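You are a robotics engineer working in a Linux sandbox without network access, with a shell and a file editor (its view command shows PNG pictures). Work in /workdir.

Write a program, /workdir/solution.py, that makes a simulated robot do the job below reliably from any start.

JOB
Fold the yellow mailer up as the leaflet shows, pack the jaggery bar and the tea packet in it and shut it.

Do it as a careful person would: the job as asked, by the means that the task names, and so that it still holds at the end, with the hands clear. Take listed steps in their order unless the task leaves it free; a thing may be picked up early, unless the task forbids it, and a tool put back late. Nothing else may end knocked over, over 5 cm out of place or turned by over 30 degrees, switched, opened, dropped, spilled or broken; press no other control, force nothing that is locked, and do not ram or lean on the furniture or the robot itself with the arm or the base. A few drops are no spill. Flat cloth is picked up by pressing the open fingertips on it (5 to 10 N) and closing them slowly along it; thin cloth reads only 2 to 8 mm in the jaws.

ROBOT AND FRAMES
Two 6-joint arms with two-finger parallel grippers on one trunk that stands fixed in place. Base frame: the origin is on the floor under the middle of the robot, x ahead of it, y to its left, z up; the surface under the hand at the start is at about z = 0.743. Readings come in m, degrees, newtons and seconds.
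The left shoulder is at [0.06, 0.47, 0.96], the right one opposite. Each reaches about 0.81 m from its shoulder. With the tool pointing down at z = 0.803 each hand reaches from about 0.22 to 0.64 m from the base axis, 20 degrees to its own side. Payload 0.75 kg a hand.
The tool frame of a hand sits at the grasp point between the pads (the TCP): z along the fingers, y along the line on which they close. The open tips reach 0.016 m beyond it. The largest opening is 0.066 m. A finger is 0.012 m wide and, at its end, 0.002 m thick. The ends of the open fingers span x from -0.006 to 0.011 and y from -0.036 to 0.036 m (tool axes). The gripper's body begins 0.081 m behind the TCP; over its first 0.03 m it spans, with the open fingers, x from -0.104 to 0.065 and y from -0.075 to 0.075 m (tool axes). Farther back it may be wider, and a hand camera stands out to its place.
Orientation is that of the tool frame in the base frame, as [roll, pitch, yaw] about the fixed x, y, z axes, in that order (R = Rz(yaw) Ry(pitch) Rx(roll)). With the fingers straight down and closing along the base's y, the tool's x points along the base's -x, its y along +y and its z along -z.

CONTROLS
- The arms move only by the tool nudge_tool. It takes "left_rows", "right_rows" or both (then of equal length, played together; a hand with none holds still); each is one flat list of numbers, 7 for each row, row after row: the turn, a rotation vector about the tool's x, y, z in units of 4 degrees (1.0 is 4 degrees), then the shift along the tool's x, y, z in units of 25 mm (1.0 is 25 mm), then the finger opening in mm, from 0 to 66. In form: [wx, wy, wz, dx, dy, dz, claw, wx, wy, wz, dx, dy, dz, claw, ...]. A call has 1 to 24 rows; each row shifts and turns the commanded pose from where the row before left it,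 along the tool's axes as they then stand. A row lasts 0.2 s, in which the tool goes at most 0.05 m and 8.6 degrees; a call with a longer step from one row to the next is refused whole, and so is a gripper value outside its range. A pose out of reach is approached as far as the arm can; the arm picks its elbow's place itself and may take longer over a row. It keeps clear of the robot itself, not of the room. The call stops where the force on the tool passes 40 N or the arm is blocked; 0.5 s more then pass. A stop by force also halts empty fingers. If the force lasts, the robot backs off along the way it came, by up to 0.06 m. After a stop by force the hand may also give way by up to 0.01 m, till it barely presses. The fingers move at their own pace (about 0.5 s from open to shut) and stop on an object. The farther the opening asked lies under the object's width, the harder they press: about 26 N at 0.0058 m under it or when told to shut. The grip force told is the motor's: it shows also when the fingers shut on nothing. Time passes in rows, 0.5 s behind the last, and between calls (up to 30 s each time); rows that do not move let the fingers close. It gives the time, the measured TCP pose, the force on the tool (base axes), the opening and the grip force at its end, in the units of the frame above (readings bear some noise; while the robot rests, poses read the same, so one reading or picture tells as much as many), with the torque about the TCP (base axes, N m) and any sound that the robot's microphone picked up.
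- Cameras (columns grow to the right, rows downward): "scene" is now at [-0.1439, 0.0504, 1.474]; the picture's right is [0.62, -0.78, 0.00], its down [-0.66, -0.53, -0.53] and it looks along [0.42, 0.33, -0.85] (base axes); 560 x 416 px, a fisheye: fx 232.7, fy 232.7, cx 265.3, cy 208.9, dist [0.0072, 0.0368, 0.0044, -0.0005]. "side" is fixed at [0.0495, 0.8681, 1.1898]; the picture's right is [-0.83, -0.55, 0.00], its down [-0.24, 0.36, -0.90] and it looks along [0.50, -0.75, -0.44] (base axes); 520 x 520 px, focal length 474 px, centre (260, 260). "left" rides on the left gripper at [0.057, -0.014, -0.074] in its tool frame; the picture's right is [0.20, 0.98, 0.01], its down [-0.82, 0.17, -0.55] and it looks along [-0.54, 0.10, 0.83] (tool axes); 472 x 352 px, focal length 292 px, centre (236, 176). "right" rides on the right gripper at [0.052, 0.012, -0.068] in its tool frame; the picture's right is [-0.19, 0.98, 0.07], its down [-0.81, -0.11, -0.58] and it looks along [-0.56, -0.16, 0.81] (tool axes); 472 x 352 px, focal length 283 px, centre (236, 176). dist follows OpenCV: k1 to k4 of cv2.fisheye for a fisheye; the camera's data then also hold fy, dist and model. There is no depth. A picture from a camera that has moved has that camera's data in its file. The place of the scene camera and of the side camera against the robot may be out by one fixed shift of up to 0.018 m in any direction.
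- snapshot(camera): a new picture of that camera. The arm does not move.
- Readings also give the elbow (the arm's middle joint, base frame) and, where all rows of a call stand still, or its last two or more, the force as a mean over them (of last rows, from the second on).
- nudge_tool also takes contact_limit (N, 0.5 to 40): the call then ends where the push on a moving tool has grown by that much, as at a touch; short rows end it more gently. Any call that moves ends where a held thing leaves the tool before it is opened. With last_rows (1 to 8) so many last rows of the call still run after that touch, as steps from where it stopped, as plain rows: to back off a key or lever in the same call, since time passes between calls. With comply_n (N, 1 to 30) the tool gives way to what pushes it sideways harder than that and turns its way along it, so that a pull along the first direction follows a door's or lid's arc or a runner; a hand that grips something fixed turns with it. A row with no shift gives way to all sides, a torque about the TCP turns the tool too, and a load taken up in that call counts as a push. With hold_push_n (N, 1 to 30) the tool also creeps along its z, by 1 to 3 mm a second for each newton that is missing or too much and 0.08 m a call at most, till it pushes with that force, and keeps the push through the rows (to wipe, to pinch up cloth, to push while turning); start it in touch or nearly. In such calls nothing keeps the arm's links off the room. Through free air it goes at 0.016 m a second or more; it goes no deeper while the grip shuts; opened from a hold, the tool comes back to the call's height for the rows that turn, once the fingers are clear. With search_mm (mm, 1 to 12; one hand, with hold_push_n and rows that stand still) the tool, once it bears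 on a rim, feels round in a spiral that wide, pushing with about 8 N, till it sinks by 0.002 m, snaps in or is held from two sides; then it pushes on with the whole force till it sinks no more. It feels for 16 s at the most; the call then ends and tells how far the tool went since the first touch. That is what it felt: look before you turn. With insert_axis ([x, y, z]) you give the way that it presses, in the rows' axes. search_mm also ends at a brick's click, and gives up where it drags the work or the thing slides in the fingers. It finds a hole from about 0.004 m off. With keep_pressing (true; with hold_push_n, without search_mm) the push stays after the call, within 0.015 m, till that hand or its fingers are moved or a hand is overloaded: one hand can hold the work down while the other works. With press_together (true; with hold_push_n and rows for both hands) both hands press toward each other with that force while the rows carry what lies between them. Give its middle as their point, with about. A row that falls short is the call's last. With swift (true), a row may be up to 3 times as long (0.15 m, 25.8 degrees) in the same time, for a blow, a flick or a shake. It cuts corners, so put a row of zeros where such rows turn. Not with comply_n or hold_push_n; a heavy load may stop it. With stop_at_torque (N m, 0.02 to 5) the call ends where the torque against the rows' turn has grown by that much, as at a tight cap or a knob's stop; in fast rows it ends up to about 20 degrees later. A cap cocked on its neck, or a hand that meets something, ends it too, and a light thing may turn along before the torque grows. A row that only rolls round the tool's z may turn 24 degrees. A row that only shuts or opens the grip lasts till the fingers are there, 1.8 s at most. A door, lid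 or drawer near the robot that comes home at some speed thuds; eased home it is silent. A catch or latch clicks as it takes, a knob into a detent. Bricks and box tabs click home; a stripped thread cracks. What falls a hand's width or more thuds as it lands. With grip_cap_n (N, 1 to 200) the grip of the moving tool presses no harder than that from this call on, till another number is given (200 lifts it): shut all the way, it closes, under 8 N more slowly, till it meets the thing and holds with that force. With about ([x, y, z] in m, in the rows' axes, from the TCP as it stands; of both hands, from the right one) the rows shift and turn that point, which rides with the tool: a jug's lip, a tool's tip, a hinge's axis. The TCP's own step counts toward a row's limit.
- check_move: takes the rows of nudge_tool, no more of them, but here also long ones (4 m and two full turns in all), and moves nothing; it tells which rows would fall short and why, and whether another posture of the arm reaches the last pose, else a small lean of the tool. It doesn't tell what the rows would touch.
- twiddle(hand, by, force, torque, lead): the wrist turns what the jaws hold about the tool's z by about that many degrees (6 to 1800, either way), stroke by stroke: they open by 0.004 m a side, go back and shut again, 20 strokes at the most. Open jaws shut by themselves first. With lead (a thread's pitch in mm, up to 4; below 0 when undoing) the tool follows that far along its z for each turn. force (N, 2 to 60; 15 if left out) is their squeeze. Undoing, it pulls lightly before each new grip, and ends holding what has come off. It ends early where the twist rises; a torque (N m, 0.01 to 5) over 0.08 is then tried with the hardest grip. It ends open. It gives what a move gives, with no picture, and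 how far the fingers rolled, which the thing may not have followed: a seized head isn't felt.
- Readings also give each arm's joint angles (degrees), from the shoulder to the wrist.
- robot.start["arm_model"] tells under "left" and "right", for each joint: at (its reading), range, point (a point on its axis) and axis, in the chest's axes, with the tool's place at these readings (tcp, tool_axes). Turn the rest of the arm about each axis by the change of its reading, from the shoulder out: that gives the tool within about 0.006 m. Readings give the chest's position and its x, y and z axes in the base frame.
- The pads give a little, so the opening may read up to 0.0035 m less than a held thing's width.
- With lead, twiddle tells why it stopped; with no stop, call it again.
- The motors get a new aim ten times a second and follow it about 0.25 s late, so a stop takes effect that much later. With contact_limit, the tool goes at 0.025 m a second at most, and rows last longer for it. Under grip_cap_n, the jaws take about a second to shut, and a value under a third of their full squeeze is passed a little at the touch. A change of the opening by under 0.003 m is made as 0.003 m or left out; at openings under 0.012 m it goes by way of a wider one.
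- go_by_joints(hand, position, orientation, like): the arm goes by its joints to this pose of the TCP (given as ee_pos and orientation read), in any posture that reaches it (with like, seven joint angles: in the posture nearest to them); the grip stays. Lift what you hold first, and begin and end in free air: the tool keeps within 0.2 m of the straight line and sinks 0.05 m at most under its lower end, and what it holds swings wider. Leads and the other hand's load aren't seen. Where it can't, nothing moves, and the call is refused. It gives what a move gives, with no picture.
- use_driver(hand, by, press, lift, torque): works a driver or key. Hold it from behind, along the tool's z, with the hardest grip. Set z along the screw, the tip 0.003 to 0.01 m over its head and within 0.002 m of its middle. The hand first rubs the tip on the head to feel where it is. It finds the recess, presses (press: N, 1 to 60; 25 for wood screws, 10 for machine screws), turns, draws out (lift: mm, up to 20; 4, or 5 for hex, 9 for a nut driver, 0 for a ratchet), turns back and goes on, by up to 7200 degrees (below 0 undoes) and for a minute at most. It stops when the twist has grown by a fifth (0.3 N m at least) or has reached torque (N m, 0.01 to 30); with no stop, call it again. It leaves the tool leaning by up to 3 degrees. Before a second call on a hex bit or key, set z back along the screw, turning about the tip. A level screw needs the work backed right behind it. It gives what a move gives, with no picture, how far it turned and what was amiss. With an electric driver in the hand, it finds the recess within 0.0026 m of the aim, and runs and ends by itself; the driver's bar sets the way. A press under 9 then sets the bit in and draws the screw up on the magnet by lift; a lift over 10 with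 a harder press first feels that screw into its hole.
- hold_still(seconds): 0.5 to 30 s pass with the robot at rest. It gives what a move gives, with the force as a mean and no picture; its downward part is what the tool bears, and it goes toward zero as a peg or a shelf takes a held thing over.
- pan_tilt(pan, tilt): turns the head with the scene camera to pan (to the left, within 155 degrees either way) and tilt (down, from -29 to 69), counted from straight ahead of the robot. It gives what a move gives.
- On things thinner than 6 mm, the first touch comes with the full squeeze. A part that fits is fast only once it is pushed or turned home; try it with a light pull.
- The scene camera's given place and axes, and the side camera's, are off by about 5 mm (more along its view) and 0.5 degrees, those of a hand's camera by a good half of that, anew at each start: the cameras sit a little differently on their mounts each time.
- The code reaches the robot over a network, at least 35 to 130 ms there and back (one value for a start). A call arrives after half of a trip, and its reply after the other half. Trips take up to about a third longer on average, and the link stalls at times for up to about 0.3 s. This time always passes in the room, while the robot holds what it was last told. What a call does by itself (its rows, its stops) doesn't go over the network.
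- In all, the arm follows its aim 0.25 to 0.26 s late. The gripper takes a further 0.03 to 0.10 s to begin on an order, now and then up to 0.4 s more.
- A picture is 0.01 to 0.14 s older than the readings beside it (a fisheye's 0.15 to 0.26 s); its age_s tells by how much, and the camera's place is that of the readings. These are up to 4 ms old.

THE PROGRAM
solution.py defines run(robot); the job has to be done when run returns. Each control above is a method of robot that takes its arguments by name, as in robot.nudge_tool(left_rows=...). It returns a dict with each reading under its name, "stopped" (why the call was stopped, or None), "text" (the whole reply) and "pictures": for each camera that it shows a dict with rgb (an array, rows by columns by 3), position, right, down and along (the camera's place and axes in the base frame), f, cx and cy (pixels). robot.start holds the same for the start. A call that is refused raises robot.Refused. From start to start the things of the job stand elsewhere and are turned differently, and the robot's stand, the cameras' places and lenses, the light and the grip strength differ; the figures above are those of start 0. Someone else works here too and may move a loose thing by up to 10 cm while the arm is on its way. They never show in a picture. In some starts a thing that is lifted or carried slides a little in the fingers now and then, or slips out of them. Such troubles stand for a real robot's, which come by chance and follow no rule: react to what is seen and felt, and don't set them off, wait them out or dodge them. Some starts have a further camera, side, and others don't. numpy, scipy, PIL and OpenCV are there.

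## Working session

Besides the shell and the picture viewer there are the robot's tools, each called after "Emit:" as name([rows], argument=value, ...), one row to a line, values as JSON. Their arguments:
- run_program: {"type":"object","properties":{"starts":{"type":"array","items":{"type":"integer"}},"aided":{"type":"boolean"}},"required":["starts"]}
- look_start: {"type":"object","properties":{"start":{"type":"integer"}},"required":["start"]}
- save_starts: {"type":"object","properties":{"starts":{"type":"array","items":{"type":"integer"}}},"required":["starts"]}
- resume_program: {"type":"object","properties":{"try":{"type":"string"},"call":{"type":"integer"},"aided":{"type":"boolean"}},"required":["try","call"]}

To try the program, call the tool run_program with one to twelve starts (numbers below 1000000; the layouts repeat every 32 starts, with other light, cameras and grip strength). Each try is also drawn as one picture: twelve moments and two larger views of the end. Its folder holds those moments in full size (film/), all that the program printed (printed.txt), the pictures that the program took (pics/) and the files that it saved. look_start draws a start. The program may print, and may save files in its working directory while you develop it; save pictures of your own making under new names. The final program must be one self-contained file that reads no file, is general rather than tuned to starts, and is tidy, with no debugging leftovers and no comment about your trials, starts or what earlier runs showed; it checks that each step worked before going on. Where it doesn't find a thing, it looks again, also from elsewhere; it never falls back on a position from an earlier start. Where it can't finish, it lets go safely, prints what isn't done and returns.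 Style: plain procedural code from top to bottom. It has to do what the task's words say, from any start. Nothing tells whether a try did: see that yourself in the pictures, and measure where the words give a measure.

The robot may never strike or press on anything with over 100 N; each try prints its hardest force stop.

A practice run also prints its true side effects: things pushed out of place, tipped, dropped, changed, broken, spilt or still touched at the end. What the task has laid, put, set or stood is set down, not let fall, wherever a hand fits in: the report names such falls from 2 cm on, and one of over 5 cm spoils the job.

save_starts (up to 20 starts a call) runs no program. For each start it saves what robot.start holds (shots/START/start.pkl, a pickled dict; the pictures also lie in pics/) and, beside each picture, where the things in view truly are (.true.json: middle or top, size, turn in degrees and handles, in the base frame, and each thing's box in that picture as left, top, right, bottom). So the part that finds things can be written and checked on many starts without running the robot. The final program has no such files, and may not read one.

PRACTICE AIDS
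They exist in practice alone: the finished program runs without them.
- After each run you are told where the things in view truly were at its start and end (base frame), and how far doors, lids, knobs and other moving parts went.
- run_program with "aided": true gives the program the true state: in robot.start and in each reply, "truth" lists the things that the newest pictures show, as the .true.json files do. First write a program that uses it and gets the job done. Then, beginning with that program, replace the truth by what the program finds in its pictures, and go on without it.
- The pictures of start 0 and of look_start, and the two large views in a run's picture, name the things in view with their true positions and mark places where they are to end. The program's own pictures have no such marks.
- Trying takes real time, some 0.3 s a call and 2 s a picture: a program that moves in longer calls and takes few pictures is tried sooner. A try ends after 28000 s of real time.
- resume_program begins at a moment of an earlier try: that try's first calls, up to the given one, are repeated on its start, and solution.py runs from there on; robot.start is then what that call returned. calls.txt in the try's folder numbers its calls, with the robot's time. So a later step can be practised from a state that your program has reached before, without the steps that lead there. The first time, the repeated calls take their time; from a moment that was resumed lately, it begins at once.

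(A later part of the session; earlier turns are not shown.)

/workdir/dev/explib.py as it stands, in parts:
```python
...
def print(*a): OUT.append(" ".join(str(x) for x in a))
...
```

```bash
cd /workdir && ls && cat src/a_kin.py src/b_move.py src/c_model.py
```

```text
dev
pics
runs
shots
solution.py
src
start0
import numpy as np
import cv2
from scipy.ndimage import map_coordinates
from scipy.optimize import least_squares
from scipy.spatial.transform import Rotation

# Lengths are in millimetres. The work frame is the base frame lifted so that the table top is z = 0.
# A hand's pose is that of the point between the ends of its fingers.

HANDS = ("left", "right")
SIDE = {"left": 1, "right": -1}
OTHER = {"left": "right", "right": "left"}
UPPER_ARM = np.array([59.55, 0.0, 300.0])
FOREARM = 300.0
TCP_TO_TIP = 16.0
WRIST_TO_TIP = 199.7 + TCP_TO_TIP
JOINT_RANGE = np.radians([[-175, 175], [-104, 70], [2, 178], [-175, 175], [-105, 126], [-175, 175]])
LINK_TO_TOOL = np.array([[0.0, 0, 1], [0, 1, 0], [-1, 0, 0]])


class Trouble(Exception):
    """A step of the job could not be done."""


# ---------------------------------------------------------------- geometry

def rot_x(a):
    c, s = np.cos(a), np.sin(a)
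    return np.array([[1, 0, 0], [0, c, -s], [0, s, c]])


def rot_y(a):
    c, s = np.cos(a), np.sin(a)
    return np.array([[c, 0, s], [0, 1, 0], [-s, 0, c]])


def rot_z(a):
    c, s = np.cos(a), np.sin(a)
    return np.array([[c, -s, 0], [s, c, 0], [0, 0, 1]])


def unit(v):
    v = np.asarray(v, float)
    return v / (np.linalg.norm(v, axis=-1, keepdims=True) + 1e-12)


def frame(p=(0, 0, 0), R=None):
    T = np.eye(4)
    T[:3, 3] = p
    if R is not None:
        T[:3, :3] = R
    return T


def inverse(T):
    return frame(-T[:3, :3].T @ T[:3, 3], T[:3, :3].T)


def apply(T, points):
    return np.asarray(points, float) @ T[:3, :3].T + T[:3, 3]


def turn(rotvec):
    return cv2.Rodrigues(np.asarray(rotvec, float))[0]


def turn_of(R):
    return Rotation.from_matrix(R).as_rotvec()


def small_move(x):
    """The frame of a shift (mm) and a rotation vector (degrees)."""
    return frame(x[:3], turn(np.radians(x[3:6])))


def flat_frame(x, y, heading):
    return frame((x, y, 0), rot_z(np.radians(heading)))


def heading_of(T):
    return np.degrees(np.arctan2(T[1, 0], T[0, 0]))


def blend(A, B, t):
    R = A[:3, :3] @ turn(turn_of(A[:3, :3].T @ B[:3, :3]) * t)
    return frame(A[:3, 3] * (1 - t) + B[:3, 3] * t, R)


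def attitude(towards, tilt, roll):
    """Tool axes: the fingers lean `tilt` from straight down, pointing `towards` that heading.
    With no roll the jaws close level and the hand camera is on the side that they lean from."""
    down = np.diag([-1.0, 1, -1])
    return rot_z(np.radians(towards)) @ rot_y(-np.radians(tilt)) @ rot_z(np.radians(roll)) @ down


# ---------------------------------------------------------------- arm model

def shoulder(hand):
    return np.array([60.2, SIDE[hand] * 470 - 0.1, 960.0])


def chain(hand, q):
    """The tip's pose in the base frame, with each joint's axis and a point on it."""
    s = -SIDE[hand]
    R1 = rot_z(s * q[0])
    R2 = R1 @ rot_y(q[1])
    R3 = R2 @ rot_y(q[2] - np.pi / 2)
    R4 = R3 @ rot_x(s * q[3])
    R5 = R4 @ rot_y(q[4])
    root = shoulder(hand)
    elbow = root + R2 @ UPPER_ARM
    wrist = elbow + R3[:, 0] * FOREARM
    tip = frame(wrist + R5[:, 0] * WRIST_TO_TIP, R5 @ rot_x(s * q[5]) @ LINK_TO_TOOL)
    axes = np.array([[0, 0, s], R1[:, 1], R1[:, 1], s * R3[:, 0], R4[:, 1], s * R5[:, 0]])
    return tip, axes, np.array([root, root, elbow, wrist, wrist, wrist])


def solve_arm(hand, T, near=None):
    """Joint angles for a tip pose in the base frame, or None where it is too far."""
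    s = -SIDE[hand]
    w = T[:3, 3] - T[:3, 2] * WRIST_TO_TIP - shoulder(hand)
    a, b, d = np.linalg.norm(UPPER_ARM), FOREARM, np.linalg.norm(w)
    if d >= a + b:
        return None
    waist, r = np.arctan2(w[1], w[0]), np.hypot(w[0], w[1])
    lift = (np.arctan2(r, w[2]) - np.arccos((a * a + d * d - b * b) / (2 * a * d))
            - np.arctan2(UPPER_ARM[0], UPPER_ARM[2]))
    pitch = np.arctan2(-w[2], r) + np.arccos((b * b + d * d - a * a) / (2 * b * d))
    M = (rot_z(waist) @ rot_y(pitch)).T @ T[:3, :3] @ LINK_TO_TOOL.T
    options = [np.array([s * waist, lift, pitch - lift + np.pi / 2, s * np.arctan2(f * M[1, 0], -f * M[2, 0]),
                         f * np.arccos(np.clip(M[0, 0], -1, 1)), s * np.arctan2(f * M[0, 1], f * M[0, 2])])
               for f in (1, -1)]
    return options[0] if near is None else min(options, key=lambda q: np.abs(q - near).sum())


def joint_margin(q):
    if q is None:
        return -90.0
    return np.degrees(min((q - JOINT_RANGE[:, 0]).min(), (JOINT_RANGE[:, 1] - q).min()))


# ---------------------------------------------------------------- moving

STICTION = np.radians([0.13, 1.05, 0.38, 0.15, 0.2, 0.15])
SAG = np.radians([0, 2.9, 0.9, 6.0, 3.3, 0]) / 1000
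STIFFNESS = np.array([150.0, 265, 227, 78, 37, 10]) * 1000

state = {}
arms = {}


def begin(robot):
    state.clear()
    state.update(robot=robot, reading=robot.start)
    for hand in HANDS:
        arms[hand] = dict(base=frame((0, 0, -741)), offsets=np.zeros(6), mount=np.eye(4), lead=np.zeros(6),
                          opening=min(66.0, robot.start[hand + "_width"] * 1000), push=np.zeros(3))
        forget_aim(hand)


def call(name, **arguments):
    reply = getattr(state["robot"], name)(**arguments)
    if "left_ee_pos" in reply:
        state["reading"] = reply
    return reply


def read_pose(hand):
    r = state["reading"]
    R = Rotation.from_euler("xyz", r[hand + "_orientation"], degrees=True).as_matrix()
    return frame(np.array(r[hand + "_ee_pos"]) * 1000 + R[:, 2] * TCP_TO_TIP, R)


def read_joints(hand):
    coarse = np.radians(np.delete(state["reading"][hand + "_joint angles"], 2))
    fine = solve_arm(hand, read_pose(hand), coarse)
    return coarse if fine is None or np.abs(fine - coarse).max() > np.radians(0.5) else fine


def pose_at(hand, q):
    return arms[hand]["base"] @ chain(hand, q + arms[hand]["offsets"])[0]


def joints_for(hand, T, near=None):
    q = solve_arm(hand, inverse(arms[hand]["base"]) @ T, near)
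    return None if q is None else q - arms[hand]["offsets"]


def pose(hand):
    return pose_at(hand, read_joints(hand))


def force(hand):
    r = state["reading"]
    return np.array(r.get(hand + "_mean force", r[hand + "_ft_force"]))


def droop(hand, q):
    tip, axes, points = chain(hand, q)
    weight_at = tip[:3, 3] - tip[:3, 2] * 126
    return SAG * np.einsum("ij,ij->i", np.cross(weight_at - points, [0, 0, -1]), axes)


def forget_aim(hand):
    arm, q = arms[hand], read_joints(hand)
    arm.update(q=q, goal=pose_at(hand, q), aim=chain(hand, q - droop(hand, q))[0], lead=np.zeros(6),
               push=np.zeros(3))


def rows_for(hand, steps):
    """Rows that lead through (joints, opening, push) steps, aiming ahead by what friction and load hold back."""
    arm, rows = arms[hand], []
    before = arm["q"] if arm["push"].any() else read_joints(hand)
    for q, opening, push in steps:
        moving = np.abs(q - before) > np.radians(0.06)
        arm["lead"] = np.where(moving, np.sign(q - before) * STICTION, arm["lead"])
        before = np.where(moving, q, before)
        tip, axes, points = chain(hand, q)
        strain = np.cross(axes, tip[:3, 3] - points) @ push / STIFFNESS
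        aim = chain(hand, q + arm["lead"] - droop(hand, q) + strain)[0]
        step = inverse(arm["aim"]) @ aim
        excess = max(np.linalg.norm(step[:3, 3]) / 46, np.degrees(np.linalg.norm(turn_of(step[:3, :3]))) / 8.4, 1)
        step = blend(np.eye(4), step, 1 / excess)
        arm.update(aim=arm["aim"] @ step, q=q, opening=opening, push=np.asarray(push, float))
        step = frame((0, 0, TCP_TO_TIP)) @ step @ frame((0, 0, -TCP_TO_TIP))
        rows += [*np.degrees(turn_of(step[:3, :3])) / 4, *step[:3, 3] / 25, np.clip(opening, 0, 66)]
    arm["goal"] = pose_at(hand, arm["q"])
    return [float(v) for v in rows]


def learn_aim(hand, gain):
    """What a free move fell short by is taken as an error in where the command was believed to be."""
    arm = arms[hand]
    miss = inverse(chain(hand, arm["q"])[0]) @ read_pose(hand)
    if np.linalg.norm(miss[:3, 3]) < 25:
        arm["aim"] = arm["aim"] @ blend(np.eye(4), miss, gain)


def play(tracks, free=False, **options):
    """Run the hands' steps together. Returns why the robot stopped, or None."""
    count = max(len(steps) for steps in tracks.values())
    tracks = {hand: steps + steps[-1:] * (count - len(steps)) for hand, steps in tracks.items()}
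    for first in range(0, count, 24):
        rows = {hand + "_rows": rows_for(hand, steps[first:first + 24]) for hand, steps in tracks.items()}
        reply = call("nudge_tool", **rows, **options)
        if reply["stopped"]:
            for hand in HANDS:
                forget_aim(hand)
            return reply["stopped"]
    if free:
        for hand in tracks:
            learn_aim(hand, 0.5)
    return None


def line_steps(hand, way, speed):
    """Steps along straight lines through waypoints (pose, opening[, push])."""
    arm = arms[hand]
    T, q, opening, push = arm["goal"], arm["q"], arm["opening"], arm["push"]
    steps = []
    for point in way:
        goal, new_opening = point[:2]
        new_push = np.asarray(point[2], float) if len(point) > 2 else np.zeros(3)
        angle = np.degrees(np.linalg.norm(turn_of(T[:3, :3].T @ goal[:3, :3])))
        count = int(max(np.linalg.norm(goal[:3, 3] - T[:3, 3]) / (speed * 0.2), angle / 5)) + 1
        for i in range(1, count + 1):
            t = i / count
            q = joints_for(hand, blend(T, goal, t), q)
            if joint_margin(q) < 0:
                raise Trouble("a pose is out of the %s arm's reach" % hand)
            steps.append((q, opening + (new_opening - opening) * t, push + (new_push - push) * t))
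        T, opening, push = goal, new_opening, new_push
    return steps


def joint_steps(hand, postures, opening):
    q, steps = arms[hand]["q"], []
    for goal in postures:
        marks = [chain(hand, q + (goal - q) * t)[0] for t in np.linspace(0, 1, 9)]
        moves = [inverse(A) @ B for A, B in zip(marks, marks[1:])]
        count = int(8 * max(max(np.linalg.norm(M[:3, 3]) / 30, np.degrees(np.linalg.norm(turn_of(M[:3, :3]))) / 6.5)
                            for M in moves)) + 1
        count = max(count, int(np.degrees(np.abs(goal - q).max()) / 9) + 1)
        steps += [(q + (goal - q) * i / count, opening, np.zeros(3)) for i in range(1, count + 1)]
        q = goal
    return steps


def move(hand, way, speed=100, free=False, **options):
    return play({hand: line_steps(hand, way, speed)}, free, **options)


def settle(hand, within=0.8):
    """Repeat the aim in free air till the tip is there."""
    arm = arms[hand]
    for _ in range(4):
        if np.linalg.norm(pose(hand)[:3, 3] - arm["goal"][:3, 3]) < within:
            break
        play({hand: [(arm["q"], arm["opening"], np.zeros(3))]}, free=True)


# ---------------------------------------------------------------- the mailer

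# The mailer's own frame: x from the front wall towards the lid, y to the left, origin under the floor's middle.
CARD = 3.0
HALF_DEPTH, HALF_WIDTH, WALL = 59.0, 93.3, 65.0
EAR_CREASE, TOP_CREASE, INNER_CREASE, WING_CREASE = 90.0, 158.3, 165.1, 82.0
LID_CREASE, TUCK_CREASE = 124.2, 238.3


def mirrored(half):
    return half + [(x, -y) for x, y in half[::-1]]


def build_panels():
    """name -> (parent, point on the crease, axis of the fold, outline), all on the flat blank."""
    panels = {
        "floor": (None, (0, 0), (1, 0), mirrored([(-59, 93.3), (59, 93.3)])),
        "front": ("floor", (-59, 0), (0, 1), mirrored([(-123.3, 90), (-59, 90)])),
        "back": ("floor", (59, 0), (0, -1), mirrored([(59, 90), (LID_CREASE, 90)])),
        "lid": ("back", (LID_CREASE, 0), (0, -1), mirrored([(LID_CREASE, 82), (TUCK_CREASE, 82)])),
        "tuck": ("lid", (TUCK_CREASE, 0), (0, -1), mirrored(
            [(TUCK_CREASE, 78.4), (277, 78.4), (284.3, 76.8), (290.3, 73.2), (295.7, 67.2), (298.6, 57)])),
    }
    ear = [(61.3, 90), (61.3, 141), (65, 144.7), (105.3, 144.7), (119, 120), (121.3, 90)]
    wing = [(126, 82), (127.5, 92), (131, 99.5), (138.3, 110), (148.5, 120.2), (164.7, 132.2), (175.5, 138.7),
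            (212.8, 138.7), (233, 82)]
    for side, s in SIDE.items():
        for name, parent, crease, outline in (
                ("outer", "floor", HALF_WIDTH, [(-59.7, 93.3), (-59.7, 158.7), (59.7, 158.7), (59.7, 93.3)]),
                ("top", side + " outer", TOP_CREASE, [(-55.5, 158.3), (-55.5, 165.1), (55.5, 165.1), (55.5, 158.3)]),
                ("inner", side + " top", INNER_CREASE,
                 [(-55.3, 165.1), (-52.8, 228.3), (52.8, 228.3), (55.3, 165.1)]),
                ("front ear", "front", EAR_CREASE, [(-x, y) for x, y in ear]),
                ("back ear", "back", EAR_CREASE, ear),
                ("wing", "lid", WING_CREASE, wing)):
            panels[side + " " + name] = (parent, (0, s * crease), (s, 0), [(x, s * y) for x, y in outline])
    return {name: (parent, np.array([*point, CARD / 2]), np.array([*axis, 0.0]),
                   np.c_[outline, np.full(len(outline), CARD / 2)])
            for name, (parent, point, axis, outline) in panels.items()}


PANELS = build_panels()


def panel_frames(box, folds):
    """Where each panel of the flat blank has got to, for fold angles in degrees."""
    frames = {None: box}
    for name, (parent, point, axis, _) in PANELS.items():
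        R = turn(axis * np.radians(folds.get(name, 0)))
        frames[name] = frames[parent] @ frame(point - R @ point, R)
    del frames[None]
    return frames


def slab(name):
    outline = PANELS[name][3]
    return np.vstack([outline + [0, 0, CARD / 2], outline - [0, 0, CARD / 2]])


def build_rims():
    """Points along both faces' rims of each panel, with their directions. The notch and the tabs are left out."""
    rims = {}
    for name, (_, _, _, outline) in PANELS.items():
        points, directions = [], []
        for a, b in zip(outline, np.roll(outline, -1, axis=0)):
            count = int(np.linalg.norm(b - a) / 5)
            for t in (np.arange(count) + 0.5) / max(count, 1):
                p = a + (b - a) * t
                if (p[0] < -120 and abs(p[1]) < 15) or (abs(p[1]) > 227 and 16 < abs(p[0]) < 45):
                    continue
                points += [p + [0, 0, CARD / 2], p - [0, 0, CARD / 2]]
                directions += [unit(b - a)] * 2
        rims[name] = np.array(points), np.array(directions)
    return rims


RIMS = build_rims()
RIM_PANEL = np.concatenate([[name] * len(points) for name, (points, _) in RIMS.items()])


def rim_points(box, folds):
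    frames = panel_frames(box, folds)
    return (np.vstack([apply(frames[name], points) for name, (points, _) in RIMS.items()]),
            np.vstack([directions @ frames[name][:3, :3].T for name, (_, directions) in RIMS.items()]))
```

```bash
cd /workdir && cat dev/build.py dev/dbg.py dev/cal1.py dev/x.py dev/e2.py dev/util.py dev/mont.py dev/last.sh
```

```text
import sys,glob,pickle,base64
# build.py experiment.py [run call]
s=''.join(open(f).read() for f in sorted(glob.glob('/workdir/src/*.py')))
if len(sys.argv)>1:
    R=''
    if len(sys.argv)>2:
        n=int(sys.argv[3]);e=pickle.load(open(glob.glob(f'/workdir/runs/{sys.argv[2]}*/log.pkl')[0],'rb'))[n]
        R=base64.b64encode(pickle.dumps(dict(arms=e['arms'],state=e['state'],n=n))).decode()
    s+=f'RESUME={R!r}\n'+open('/workdir/dev/dbg.py').read()+''.join(open('/workdir/dev/'+f).read() for f in sys.argv[1].split(','))
open('/workdir/solution.py','w').write(s.rstrip()+'\n')
compile(s,'solution.py','exec')
import pickle
np.set_printoptions(precision=1,suppress=True,linewidth=220)
OUT=[];LOG=[];TRUTH={};FRESH=set()
def say(*a): OUT.append(" ".join(str(x) for x in a))
SHORT={'front wall':'F','back wall':'B','lid':'lid','tuck flap':'tuck','left outer wall':'Lo','left wall top':'Lt','left inner wall':'Li','right outer wall':'Ro','right wall top':'Rt','right inner wall':'Ri','left front ear':'Lfe','left back ear':'Lbe','right front ear':'Rfe','right back ear':'Rbe','left lid wing':'Lw','right lid wing':'Rw'}
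LONG={v:'yellow mailer '+k for k,v in SHORT.items()}
def _note(r,name):
    FRESH.clear()
    for t in r.get('truth',[]): TRUTH[t['name']]=t; FRESH.add(t['name'])
    import copy
    LOG.append(dict(tag=name,arms=copy.deepcopy(arms),state=copy.deepcopy({k:v for k,v in state.items() if k not in('robot','reading','views')}),**r))
    if r['stopped']: say('  STOP',len(LOG)-1,r['stopped'][:100])
    for l in r['text'].split('\n'):
        if 'sound' in l or 'heard' in l or 'click' in l: say('  HEARD',len(LOG)-1,l)
_call=call
def call(name,**a):
    r=_call(name,**a);_note(r,name);return r
def ang(n): return TRUTH[LONG[n]]['now'] if LONG[n] in TRUTH else np.nan
def true_frame():
    loc={'':(0,0),' back wall':(59,0),' front wall':(-59,0),' left outer wall':(0,93.3),' right outer wall':(0,-93.3)}
    ks=[k for k in loc if 'yellow mailer'+k in FRESH]
    A=np.array([complex(*loc[k]) for k in ks]);B=np.array([complex(*TRUTH['yellow mailer'+k]['pivot' if k else 'centre'][:2]) for k in ks])*1000
    a=np.angle(((B-B.mean())*np.conj(A-A.mean())).sum()+3000*np.exp(1j*np.radians(TRUTH['yellow mailer']['yaw']+90)));c=B.mean()-A.mean()*np.exp(1j*a)
    return flat_frame(c.real,c.imag,np.degrees(a))
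def st(tag='',*hands):
    s=''
    if TRUTH:
        M=true_frame();D=inverse(state.get('box',M))@M
        s=f"M{D[:2,3]} {heading_of(D):.1f} t{TRUTH['yellow mailer']['tilt']} | "+' '.join(f"{v}={ang(v):.0f}" for v in LONG if LONG[v] in FRESH and abs(ang(v))>0.5)
    else: M=state['box']
    say(len(LOG)-1,tag,*[f"{h[0]}{(inverse(M)@pose(h))[:3,3]} f{(M[:3,:3].T@force(h)).round().astype(int)}" for h in hands],s)
def snap(*cams):
    for c in cams: call('snapshot',camera=c)
def run(robot):
    begin(robot)
    if RESUME:
        import base64
        d=pickle.loads(base64.b64decode(RESUME));arms.update(d['arms']);state.update(d['state']);LOG.extend([None]*d['n'])
    _note(robot.start,'start')
    try: main()
    except Exception:
        import traceback; say(traceback.format_exc()[-900:])
    finally:
        pickle.dump(LOG,open('log.pkl','wb')); open('out.txt','w').write('\n'.join(OUT)+'\n')
array=np.array
def use_cal():
    arms['left'].update({'base': array([[   0.99997781,    0.00339616,   -0.00573026,    7.35710496],
       [  -0.00339593,    0.99999423,    0.00004933,   -0.80525651],
       [   0.00573039,   -0.00002987,    0.99998358, -745.01685802],
       [   0.        ,    0.        ,    0.        ,    1.        ]]), 'offsets': array([ 0.00790297,  0.00011889,  0.00274055, -0.0331042 ,  0.02170625,  0.02026105]), 'mount': array([[  0.17646177,  -0.7811902 ,  -0.5988348 ,  46.90632174],
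       [  0.98258578,   0.10383487,   0.1540893 , -17.1154972 ],
       [ -0.05819312,  -0.61559743,   0.78590926, -84.95802482],
       [  0.        ,   0.        ,   0.        ,   1.        ]])});forget_aim('left')
    arms['right'].update({'base': array([[   0.99996504,   -0.00275049,   -0.00789698,    9.04767537],
       [   0.00265991,    0.99993082,   -0.01145814,    8.02335739],
       [   0.00792795,    0.01143674,    0.99990317, -739.98088161],
       [   0.        ,    0.        ,    0.        ,    1.        ]]), 'offsets': array([-0.02370952,  0.00541435,  0.00215125,  0.06027705,  0.02061431, -0.05307855]), 'mount': array([[ -0.2058934 ,  -0.76250071,  -0.61335191,  44.2112325 ],
       [  0.97315474,  -0.09366794,  -0.21022885,  19.08034125],
       [  0.10284823,  -0.64017105,   0.7613168 , -89.32719935],
       [  0.        ,   0.        ,   0.        ,   1.        ]])});forget_aim('right')
def P(p,R,off=(3.1,0,0)): return state['box']@frame(np.array(p,float)-R@off,R)
def jgo(**t):
    return play({h:joint_steps(h,[joints_for(h,T)],w) for h,(T,w) in t.items()},free=True)
def D(v): return state['box'][:3,:3]@np.array(v,float)
def setup():
    use_cal();state['box']=true_frame()
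def main():
    setup()
    Rr=attitude(90,30,0)
    w=30;Rl=attitude(-90,50,90);sg=-np.sign(Rl[2,1]);o=(3.1,sg*(w/2+1),0)
    L=lambda y,z:P([0,y,z],Rl,o)
    jgo(left=(L(250,50),w),right=(P([0,-55,50],Rr),66))
    move('right',[(P([0,-55,8],Rr,(8,0,0)),66)],free=True);settle('right');st('r','right')
    move('right',[(P([0,-55,3],Rr,(8,0,0)),66),(P([0,-55,3],Rr,(8,0,0)),66,(0,0,-18))],speed=20);st('r','right')
    state['box']=true_frame()
    def s2(t): st(f"{t} {apply(inverse(state['box'])@pose('left'),o)} f{force('left').round()}")
    for F,v in((4,20),(8,20),(4,80),(8,80)):
        move('left',[(L(232,4),w)],free=True);settle('left');s2('near')
        if F==4 and v==20:snap('left')
        move('left',[(L(231,0),w,(0,0,-1))],speed=10);s2('down')
        move('left',[(L(229,0),w,D((0,-F,0)))],speed=5);s2('in')
        for z in((4,8,12,16) if v==20 else (16,)):
            move('left',[(L(229-z*z/140,z),w,D((0,-F,0)))],speed=v);s2('up')
        move('left',[(L(245,16),w)]);s2('off')
        if ang('Li')+ang('Lt')>8: break
        move('left',[(L(245,30),w),(L(215,30),w),(L(215,3),w,(0,0,-4)),(L(215,15),w),(L(235,15),w)]);s2('flat')
        state['box']=true_frame()
import json, numpy as np, cv2, pickle
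from PIL import Image
from scipy.spatial.transform import Rotation as Rot
np.set_printoptions(precision=4,suppress=True,linewidth=200)
def loadpic(f):
    d=json.load(open(f.replace('.png','.json')))
    d={k:(np.array(v) if isinstance(v,list) else v) for k,v in d.items()}
    d['rgb']=np.array(Image.open(f).convert('RGB'))
    return d
def camT(p):
    R=np.array([p['right'],p['down'],p['along']]).T
    u,_,vt=np.linalg.svd(R)
    T=np.eye(4);T[:3,:3]=u@vt;T[:3,3]=p['position'];return T
def projc(p,C):
    if p.get('model')=='fisheye':
        r=np.hypot(C[...,0],C[...,1])+1e-12; th=np.arctan2(r,C[...,2]);k=p['dist']
        d=th*(1+k[0]*th**2+k[1]*th**4+k[2]*th**6+k[3]*th**8)/r
        return np.stack([p['cx']+p['f']*d*C[...,0],p['cy']+p['fy']*d*C[...,1]],-1)
    z=np.maximum(C[...,2],1e-4)
    return np.stack([p['cx']+p['f']*C[...,0]/z,p['cy']+p['f']*C[...,1]/z],-1)
def proj(p,P,T=None):
    if T is None: T=camT(p)
    return projc(p,(np.asarray(P)-T[:3,3])@T[:3,:3])
import sys, numpy as np
from PIL import Image, ImageDraw
# mont.py out cols scale files...
out,cols,sc=sys.argv[1],int(sys.argv[2]),float(sys.argv[3])
fs=sys.argv[4:]
ims=[]
for f in fs:
    crop=None
    if '@' in f: f,c=f.split('@'); crop=tuple(int(x) for x in c.split(','))
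    im=Image.open(f).convert('RGB')
    if crop: im=im.crop(crop)
    im=im.resize((int(im.width*sc),int(im.height*sc)),Image.BICUBIC)
    a=np.array(im)/255.
    im=Image.fromarray((a**0.7*255).astype(np.uint8))
    ImageDraw.Draw(im).text((3,3),f.split('/')[-1],fill=(255,255,0))
    ims.append(im)
w=max(i.width for i in ims);h=max(i.height for i in ims)
rows=(len(ims)+cols-1)//cols
M=Image.new('RGB',(w*cols,h*rows))
for k,i in enumerate(ims): M.paste(i,(k%cols*w,k//cols*h))
M.save(out)
#!/bin/sh
ls -d /workdir/runs/* | sort | tail -${1:-1}
```

View /workdir/start0/pics/000_scene.png

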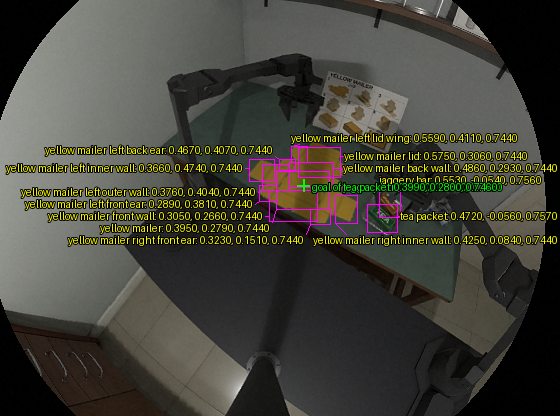

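View /workdir/start0/pics/000_side.png

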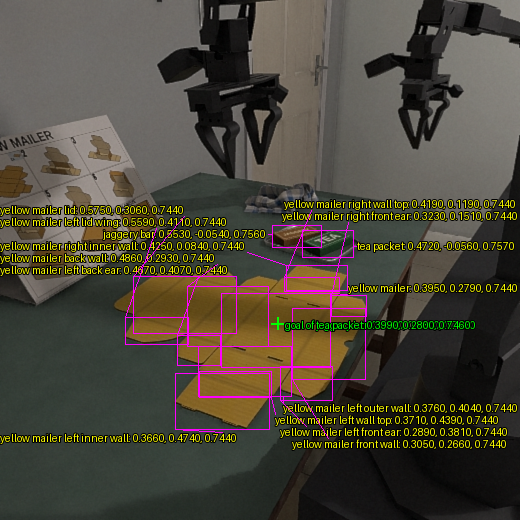

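```bash
cd /workdir && ls runs runs/011_start1 runs/011_start1/* | head -80; cat runs/011_start1/out.txt | head -50; ls shots/1 shots/1/pics; cat dev/flat.py dev/cal4.py
```

```text
runs/011_start1/calls.txt
runs/011_start1/film.png
runs/011_start1/log.pkl
runs/011_start1/out.txt
runs/011_start1/printed.txt
runs/011_start1/solution.py

runs:
003_start0
004_start1
005_start1
006_start1
007_start1
008_start1
009_start1
009_start3
010_start1
011_start1

runs/011_start1:
calls.txt
film
film.png
log.pkl
out.txt
pics
printed.txt
solution.py

runs/011_start1/film:
00_0s.png
01_5s.png
02_11s.png
03_16s.png
04_21s.png
05_27s.png
06_27s.png
07_34s.png
08_39s.png
09_45s.png
10_50s.png
11_54s.png

runs/011_start1/pics:
000_left.json
000_left.png
000_right.json
000_right.png
000_scene.json
000_scene.png
000_side.json
000_side.png
014_left.json
014_left.png
6 r r[ -0.3 -48.9  10.7] f[-1  0 -4] M[0. 0.] 0.0 t0 | 
7 r r[  0.2 -48.5   6.4] f[ 1 -1 18] M[0. 0.] 0.0 t0 | 
11 near [ -0.5 232.3   3.8] f[-2.  1. -3.] M[0. 0.] 0.0 t0 | 
13 down [  0.8 231.6  -0.5] f[-5.  7. 11.] M[0. 0.] 0.0 t0 | 
14 in [  1.3 227.7   0.2] f[-2.  7.  3.] M[0. 0.] 0.0 t0 | 
15 up [  0.8 227.1   5.3] f[ 1.  6. -5.] M[0. 0.] 0.0 t0 | Lt=1 Li=2
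16 up [  0.6 226.8   9.5] f[ 1.  5. -5.] M[0. 0.] 0.0 t0 | Lt=3 Li=3
17 up [  0.8 226.2  14.6] f[ 0.  5. -5.] M[0. 0.] 0.0 t0 | Lt=5 Li=5
18 up [  0.8 225.4  18.2] f[ 1.  4. -4.] M[ 0.2 -0. ] 0.2 t0 | Lo=1 Lt=6 Li=6
19 off [  2.  242.2  18.6] f[ 3. -1. -4.] M[ 0.2 -0. ] 0.2 t0 | 
20 flat [  0.1 231.4  16.8] f[ 2. -0. -3.] M[ 0.2 -0. ] 0.2 t0 | 
21 near [ -0.4 232.2   4. ] f[-2.  2.  3.] M[0. 0.] -0.0 t0 | 
22 down [  0.1 231.4  -0.1] f[-3.  4.  7.] M[0. 0.] -0.0 t0 | 
23 in [ -0.1 227.3   1. ] f[-4. 11.  3.] M[0. 0.] -0.0 t0 | 
24 up [ -0.3 226.5   5.5] f[ 0. 13. -5.] M[-0.1 -0.4] -0.1 t0 | Lt=1 Li=2
25 up [  0.1 225.9  10.5] f[-2. 12. -3.] M[ 0.3 -0.7] -0.2 t0 | Lt=4 Li=4
26 up [ -0.2 225.1  14.9] f[-2. 12. -3.] M[ 0.3 -0.7] -0.2 t0 | Lt=5 Li=6
27 up [  0.3 224.1  19.3] f[-2. 13. -1.] M[ 0.3 -0.9] -0.2 t0 | Lt=7 Li=8
28 off [  1.8 243.2  18.2] f[ 3. -2. -5.] M[ 0.3 -0.9] -0.2 t0 | 
29 flat [  1.1 233.2  18. ] f[ 4. -1. -4.] M[ 0.3 -0.9] -0.2 t0 | 
34 near [ -1.1 232.6   3. ] f[ 1. -1.  1.] M[0.  0.2] -0.0 t0 | 
35 down [ -0.2 231.5  -0.5] f[-5.  6. 12.] M[0.  0.2] -0.0 t0 | 
36 in [  0.1 228.3  -0.1] f[-2.  7.  6.] M[0.  0.2] -0.0 t0 | 
37 up [ -0.4 226.   16.6] f[-0.  8. -4.] M[0.  0.2] -0.0 t0 | Lt=6 Li=6
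38 off [ -0.4 241.5  17.9] f[ 1. -2. -4.] M[0.  0.2] -0.0 t0 | 
39 flat [  0.4 231.   15.2] f[ 3. -1. -4.] M[0.  0.2] -0.0 t0 | 
44 near [ -1.9 232.1   3.4] f[-1.  1. -4.] M[0. 0.] 0.0 t0 | 
45 down [ -0.8 231.7  -0.3] f[-3.  4.  8.] M[0. 0.] 0.0 t0 | 
46 in [ -0.3 227.8   0.9] f[-2. 10.  3.] M[0. 0.] 0.0 t0 | 
47 up [ -1.5 224.1  19.4] f[-2. 10. -3.] M[ 0.5 -0.7] -0.4 t0 | Lt=7 Li=8
48 off [  1.1 243.7  17. ] f[ 4. -2. -5.] M[ 0.5 -0.7] -0.4 t0 | 
49 flat [ -0.3 232.6  17.9] f[ 3. -0. -5.] M[ 0.5 -0.7] -0.4 t0 | 
shots/1:
pics
start.pkl

shots/1/pics:
000_left.json
000_left.png
000_left.true.json
000_right.json
000_right.png
000_right.true.json
000_scene.json
000_scene.png
000_scene.true.json
000_side.json
000_side.png
000_side.true.json
from util import *
from scipy.optimize import least_squares
from scipy.ndimage import map_coordinates, gaussian_filter
import glob
half=[(-123.3,11),(-123.3,90),(-121.3,91),(-119,120),(-105.3,144.7),(-65,144.7),(-61.3,141),None,(-60,146),(-60,159),(-55.5,159),(-52.8,228.3),(-42.5,228.3),(-40,231.3),(-21.5,231.3),(-19,228.3),(19,228.3),(21.5,231.3),(40,231.3),(42.5,228.3),(52.8,228.3),(55.5,159),(60,159),(60,146),None,(61.3,141),(65,144.7),(105.3,144.7),(119,120),(120.7,100),None,(131,99.5),(138.3,110),(148.5,120.2),(164.7,132.2),(175.5,138.7),(212.8,138.7),(232.2,84.5),None,(241,78.4),(277,78.4),(284.3,76.8),(290.3,73.2),(295.7,67.2),(298.6,57),(298.6,0)]
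def samples(step=4):
    P=[];N=[]
    for a,b in zip(half,half[1:]):
        if a is None or b is None: continue
        a,b=np.array(a,float),np.array(b,float);l=np.linalg.norm(b-a)
        if l<5: continue
        t=(b-a)/l;n=np.array([-t[1],t[0]]);k=int(l/step)
        for s in(np.arange(k)+.5)/k:
            for m in(1,-1): P.append((a+(b-a)*s)*[1,m]);N.append(n*[1,m])
    return np.c_[P,np.zeros(len(P))]/1000,np.c_[N,np.zeros(len(P))]
def yellow(rgb):
    a=rgb.astype(np.float32)
    return gaussian_filter(a[...,0]-a[...,2],.7), gaussian_filter(a,(1,1,0))
def search(p,Y,A,uv,nn,rng):
    s=np.arange(-rng-3,rng+3.01,.5)
    pts=uv[:,None]+nn[:,None]*s[None,:,None]-.5
    ok=(pts[...,0].min(1)>1)&(pts[...,1].min(1)>1)&(pts[...,0].max(1)<Y.shape[1]-2)&(pts[...,1].max(1)<Y.shape[0]-2)
    v=map_coordinates(Y,[pts[...,1],pts[...,0]],order=1)
    g=v[:,:-4]-v[:,4:];g=g[:,4:-4];ss=s[6:-6]
    k=np.clip(g.argmax(1),1,len(ss)-2);i=np.arange(len(k))
    a,b,c=g[i,k-1],g[i,k],g[i,k+1]
    d=ss[k]+.25*np.clip((a-c)/np.minimum(a-2*b+c,-1e-6),-1,1)
    e=uv+nn*d[:,None]
    o=e+nn*4-.5
    out=np.stack([map_coordinates(A[...,c],[o[:,1],o[:,0]],order=1) for c in range(3)],1)
    ok&=(b>15)&(out[:,1]>out[:,0]*1.02)
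    return e,ok
def mv(T,x):
    D=np.eye(4);D[:3,:3]=Rot.from_rotvec(x[3:6]).as_matrix();D[:3,3]=x[:3];return T@D
def pj(p,P,T,k=(0,0,0,0)):
    uv=proj(p,P,T);c=np.array([p['cx'],p['cy']]);d=(uv-c)/p['f']
    return c+k[2:4]+d*p['f']*(1+k[1]+k[0]*np.minimum((d*d).sum(-1,keepdims=True),2))
def fit(p,T,P,N,k=np.zeros(4),rngs=(25,14,7,4,3)):
    Y,A=yellow(p['rgb']);T0=T;x=np.zeros(6)
    for rng in rngs:
        T=mv(T0,x)
        uv=pj(p,P,T,k);t=pj(p,P+np.cross([0,0,1],N)*.001,T,k)-uv;nn=np.c_[-t[:,1],t[:,0]];nn/=np.linalg.norm(nn,axis=1)[:,None]+1e-9
        nn*=np.sign((nn*(pj(p,P+N*.001,T,k)-uv)).sum(1))[:,None]
        e,ok=search(p,Y,A,uv,nn,rng)
        f=lambda x:np.r_[((pj(p,P[ok],mv(T0,x),k)-e[ok])*nn[ok]).sum(1),x[:3]/.01*rng/10,x[3:]/.06*rng/10]
        s=least_squares(f,x,loss='cauchy',f_scale=rng/6);x=s.x
    return mv(T0,x),e,nn,ok,s.fun[:-6]
def mframe(r):
    T={t['name']:t for t in r['truth']}
    loc={'':(0,0),' back wall':(91.6,0),' front wall':(-91.2,0),' lid':(181.5,0)}
    for s,m in(('left',1),('right',-1)):
        for n,(a,b) in {'back ear':(90.2,116.2),'front ear':(-90.2,116.2),'inner wall':(0,197.2),'outer wall':(0,126),'wall top':(0,161.8),'lid wing':(182,106.2)}.items(): loc[f' {s} {n}']=(a,m*b)
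    A=np.array([complex(*loc[k]) for k in loc if 'yellow mailer'+k in T])/1000;B=np.array([complex(*T['yellow mailer'+k]['centre'][:2]) for k in loc if 'yellow mailer'+k in T])
    a=np.angle(((B-B.mean())*np.conj(A-A.mean())).sum());c=B.mean()-A.mean()*np.exp(1j*a)
    M=np.eye(4);M[:3,:3]=Rot.from_euler('z',a).as_matrix();M[:3,3]=c.real,c.imag,(np.sum(T['yellow mailer']['foot_top_z'])+T['yellow mailer']['centre'][2])/3+.0015
    return M
if __name__=='__main__':
    P,N=samples();D=[]
    for run in('009_start1','009_start3'):
        L=pickle.load(open(f'../runs/{run}/log.pkl','rb'));M=mframe(L[0])
        for i,r in enumerate(L):
            if r['tag']!='snap': continue
            (h,p),=r['pictures'].items()
            if h=='scene': continue
            T0=np.linalg.inv(M)@camT(p)
            T,e,nn,ok,res=fit(p,T0,P,N)
            D.append(dict(run=run,h=h,p=p,T0=T0,T=T,M=M,r=L[i-1],n=ok.sum(),med=np.median(np.abs(res))))
    print([(int(d['n']),round(float(d['med']),2)) for d in D])
    pickle.dump(D,open('cal.pkl','wb'))
from cal2 import *
import glob
ns={};exec(''.join(open(f).read() for f in sorted(glob.glob('/workdir/src/*.py'))),ns)
out={}
mm=lambda T:ns['frame'](T[:3,3]*1000,T[:3,:3])
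for run in('009_start1','009_start3'):
  for h in('left','right'):
    D=[d for d in DD if d['run']==run and d['h']==h];M=mm(D[0]['M']);z=M[2,3]-3;M[2,3]=0
    def model(x): return dict(base=M@ns['small_move'](x[12:])@np.linalg.inv(M)@ns['frame']((0,0,-z)),offsets=np.radians(x[:6]),mount=ns['frame']((0,0,-16))@mm(D[0]['mount'])@ns['small_move'](x[6:12]))
    def f(x):
        m=model(x);o=[]
        for d in D:
            T=np.linalg.inv(M)@m['base']@ns['chain'](h,d['q']+m['offsets'])[0]@m['mount']
            o.append(((pj(d['p'],d['P']*1000+[0,0,3],T)-d['e'])*d['nn']).sum(1))
        return np.concatenate(o+[x/([2]*6+[3,3,6,.3,.3,.3,5,5,5,.5,.5,.5])*2])
    s=least_squares(f,np.zeros(18),max_nfev=6);print(s.fun.std(),s.x);out[run[-1],h]=model(s.x)
pickle.dump(out,open('calib.pkl','wb'))
np.set_printoptions(precision=8)
open('cal1.py','w').write('array=np.array\ndef use_cal():\n'+''.join(f"    arms[{h!r}].update({out['1',h]!r});forget_aim({h!r})\n" for h in('left','right')))
tips={('1','left'):[(215,145),(216,190),(521,191),(505,226)],('1','right'):[(923,164),(938,197),(1209,116),(1208,160)],('3','left'):[(189,725),(191,770),(548,785),(529,824)],('3','right'):[(853,776),(877,806),(1141,681),(1148,718)]}
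for (s,h),pts in tips.items():
    p=[d for d in DD if d['run'][-1]==s and d['h']==h][0]['p'];T=out[s,h]['mount'];o=[]
    for k,(u,v) in enumerate(pts):
        d=T[:3,:3]@[(u/1.5%472-236)/p['f'],(v/1.5%352-176)/p['f'],1];o.append((T[:3,3]-d*T[2,3]/d[2])[:2].round(1))
    print(s,h,T[:3,3].round(1),p['f'],*o)
```

```bash
cd /workdir && python3 -c "
import json
d=json.load(open('shots/1/pics/000_scene.true.json'))
for t in (d if isinstance(d,list) else d.get('things',d)):
    print(json.dumps(t)[:420])
" | head -12; python3 dev/mont.py /tmp/m.png 2 3 shots/0/pics/000_side.png@140,0,300,180 shots/0/pics/000_side.png@350,0,510,180 shots/1/pics/000_side.png@100,0,420,200; ls pics | head
```

```text
{"name": "yellow mailer", "centre": [0.332, -0.007, 0.744], "size": [0.186, 0.118, 0.003], "yaw": -81.0, "tilt": 0, "foot_top_z": [0.742, 0.745], "box": [280, 151, 329, 177]}
{"name": "jaggery bar", "centre": [0.347, -0.326, 0.756], "size": [0.102, 0.051, 0.019], "yaw": -119.0, "tilt": 0, "foot_top_z": [0.747, 0.765], "box": [369, 160, 397, 184]}
{"name": "yellow mailer inside", "top": [0.336, -0.007, 0.745], "size": [0.142, 0.091], "yaw": -81.0}
{"name": "tea packet", "centre": [0.431, -0.342, 0.757], "size": [0.11, 0.054, 0.02], "yaw": 80.0, "tilt": 0, "foot_top_z": [0.747, 0.767], "box": [371, 145, 399, 166]}
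{"name": "yellow mailer back wall", "centre": [0.423, 0.007, 0.744], "moves": "turns", "axis": [0.15, -0.99, 0.0], "pivot": [0.391, 0.002, 0.744], "now": -0.0, "shut_open": [90.0, 0.0], "box": [281, 139, 326, 152]}
{"name": "parcel tray", "centre": [0.389, -0.334, 0.749], "size": [0.127, 0.191, 0.013], "yaw": -100.0, "tilt": 0, "foot_top_z": [0.742, 0.755], "box": [364, 143, 400, 188]}
{"name": "yellow mailer left outer wall", "centre": [0.313, 0.117, 0.744], "moves": "turns", "axis": [0.99, 0.15, 0.0], "pivot": [0.318, 0.085, 0.744], "now": -0.0, "shut_open": [90.0, 0.0], "box": [262, 150, 280, 178]}
{"name": "yellow mailer left back ear", "centre": [0.404, 0.121, 0.744], "handles": [[0.397, 0.141, 0.744]], "moves": "turns", "axis": [0.99, 0.15, 0.0], "pivot": [0.41, 0.095, 0.744], "now": 0.0, "shut_open": [90.0, 0.0], "box": [267, 139, 281, 150]}
{"name": "yellow mailer right inner wall", "centre": [0.362, -0.202, 0.744], "handles": [[0.366, -0.226, 0.744]], "moves": "turns", "axis": [-0.99, -0.15, 0.0], "pivot": [0.357, -0.171, 0.744], "now": 0.0, "shut_open": [90.0, 0.0], "box": [344, 153, 363, 178]}
{"name": "yellow mailer front wall", "centre": [0.242, -0.021, 0.744], "moves": "turns", "axis": [-0.15, 0.99, 0.0], "pivot": [0.274, -0.016, 0.744], "now": 0.0, "shut_open": [90.0, 0.0], "box": [281, 177, 330, 192]}
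{"name": "yellow mailer left wall top", "centre": [0.308, 0.153, 0.744], "moves": "turns", "axis": [0.99, 0.15, 0.0], "pivot": [0.308, 0.149, 0.744], "now": 0.0, "shut_open": [90.0, 0.0], "box": [261, 152, 264, 177]}
{"name": "yellow mailer right wall top", "centre": [0.357, -0.167, 0.744], "moves": "turns", "axis": [-0.99, -0.15, 0.0], "pivot": [0.356, -0.164, 0.744], "now": 0.0, "shut_open": [90.0, 0.0], "box": [342, 153, 347, 177]}
```

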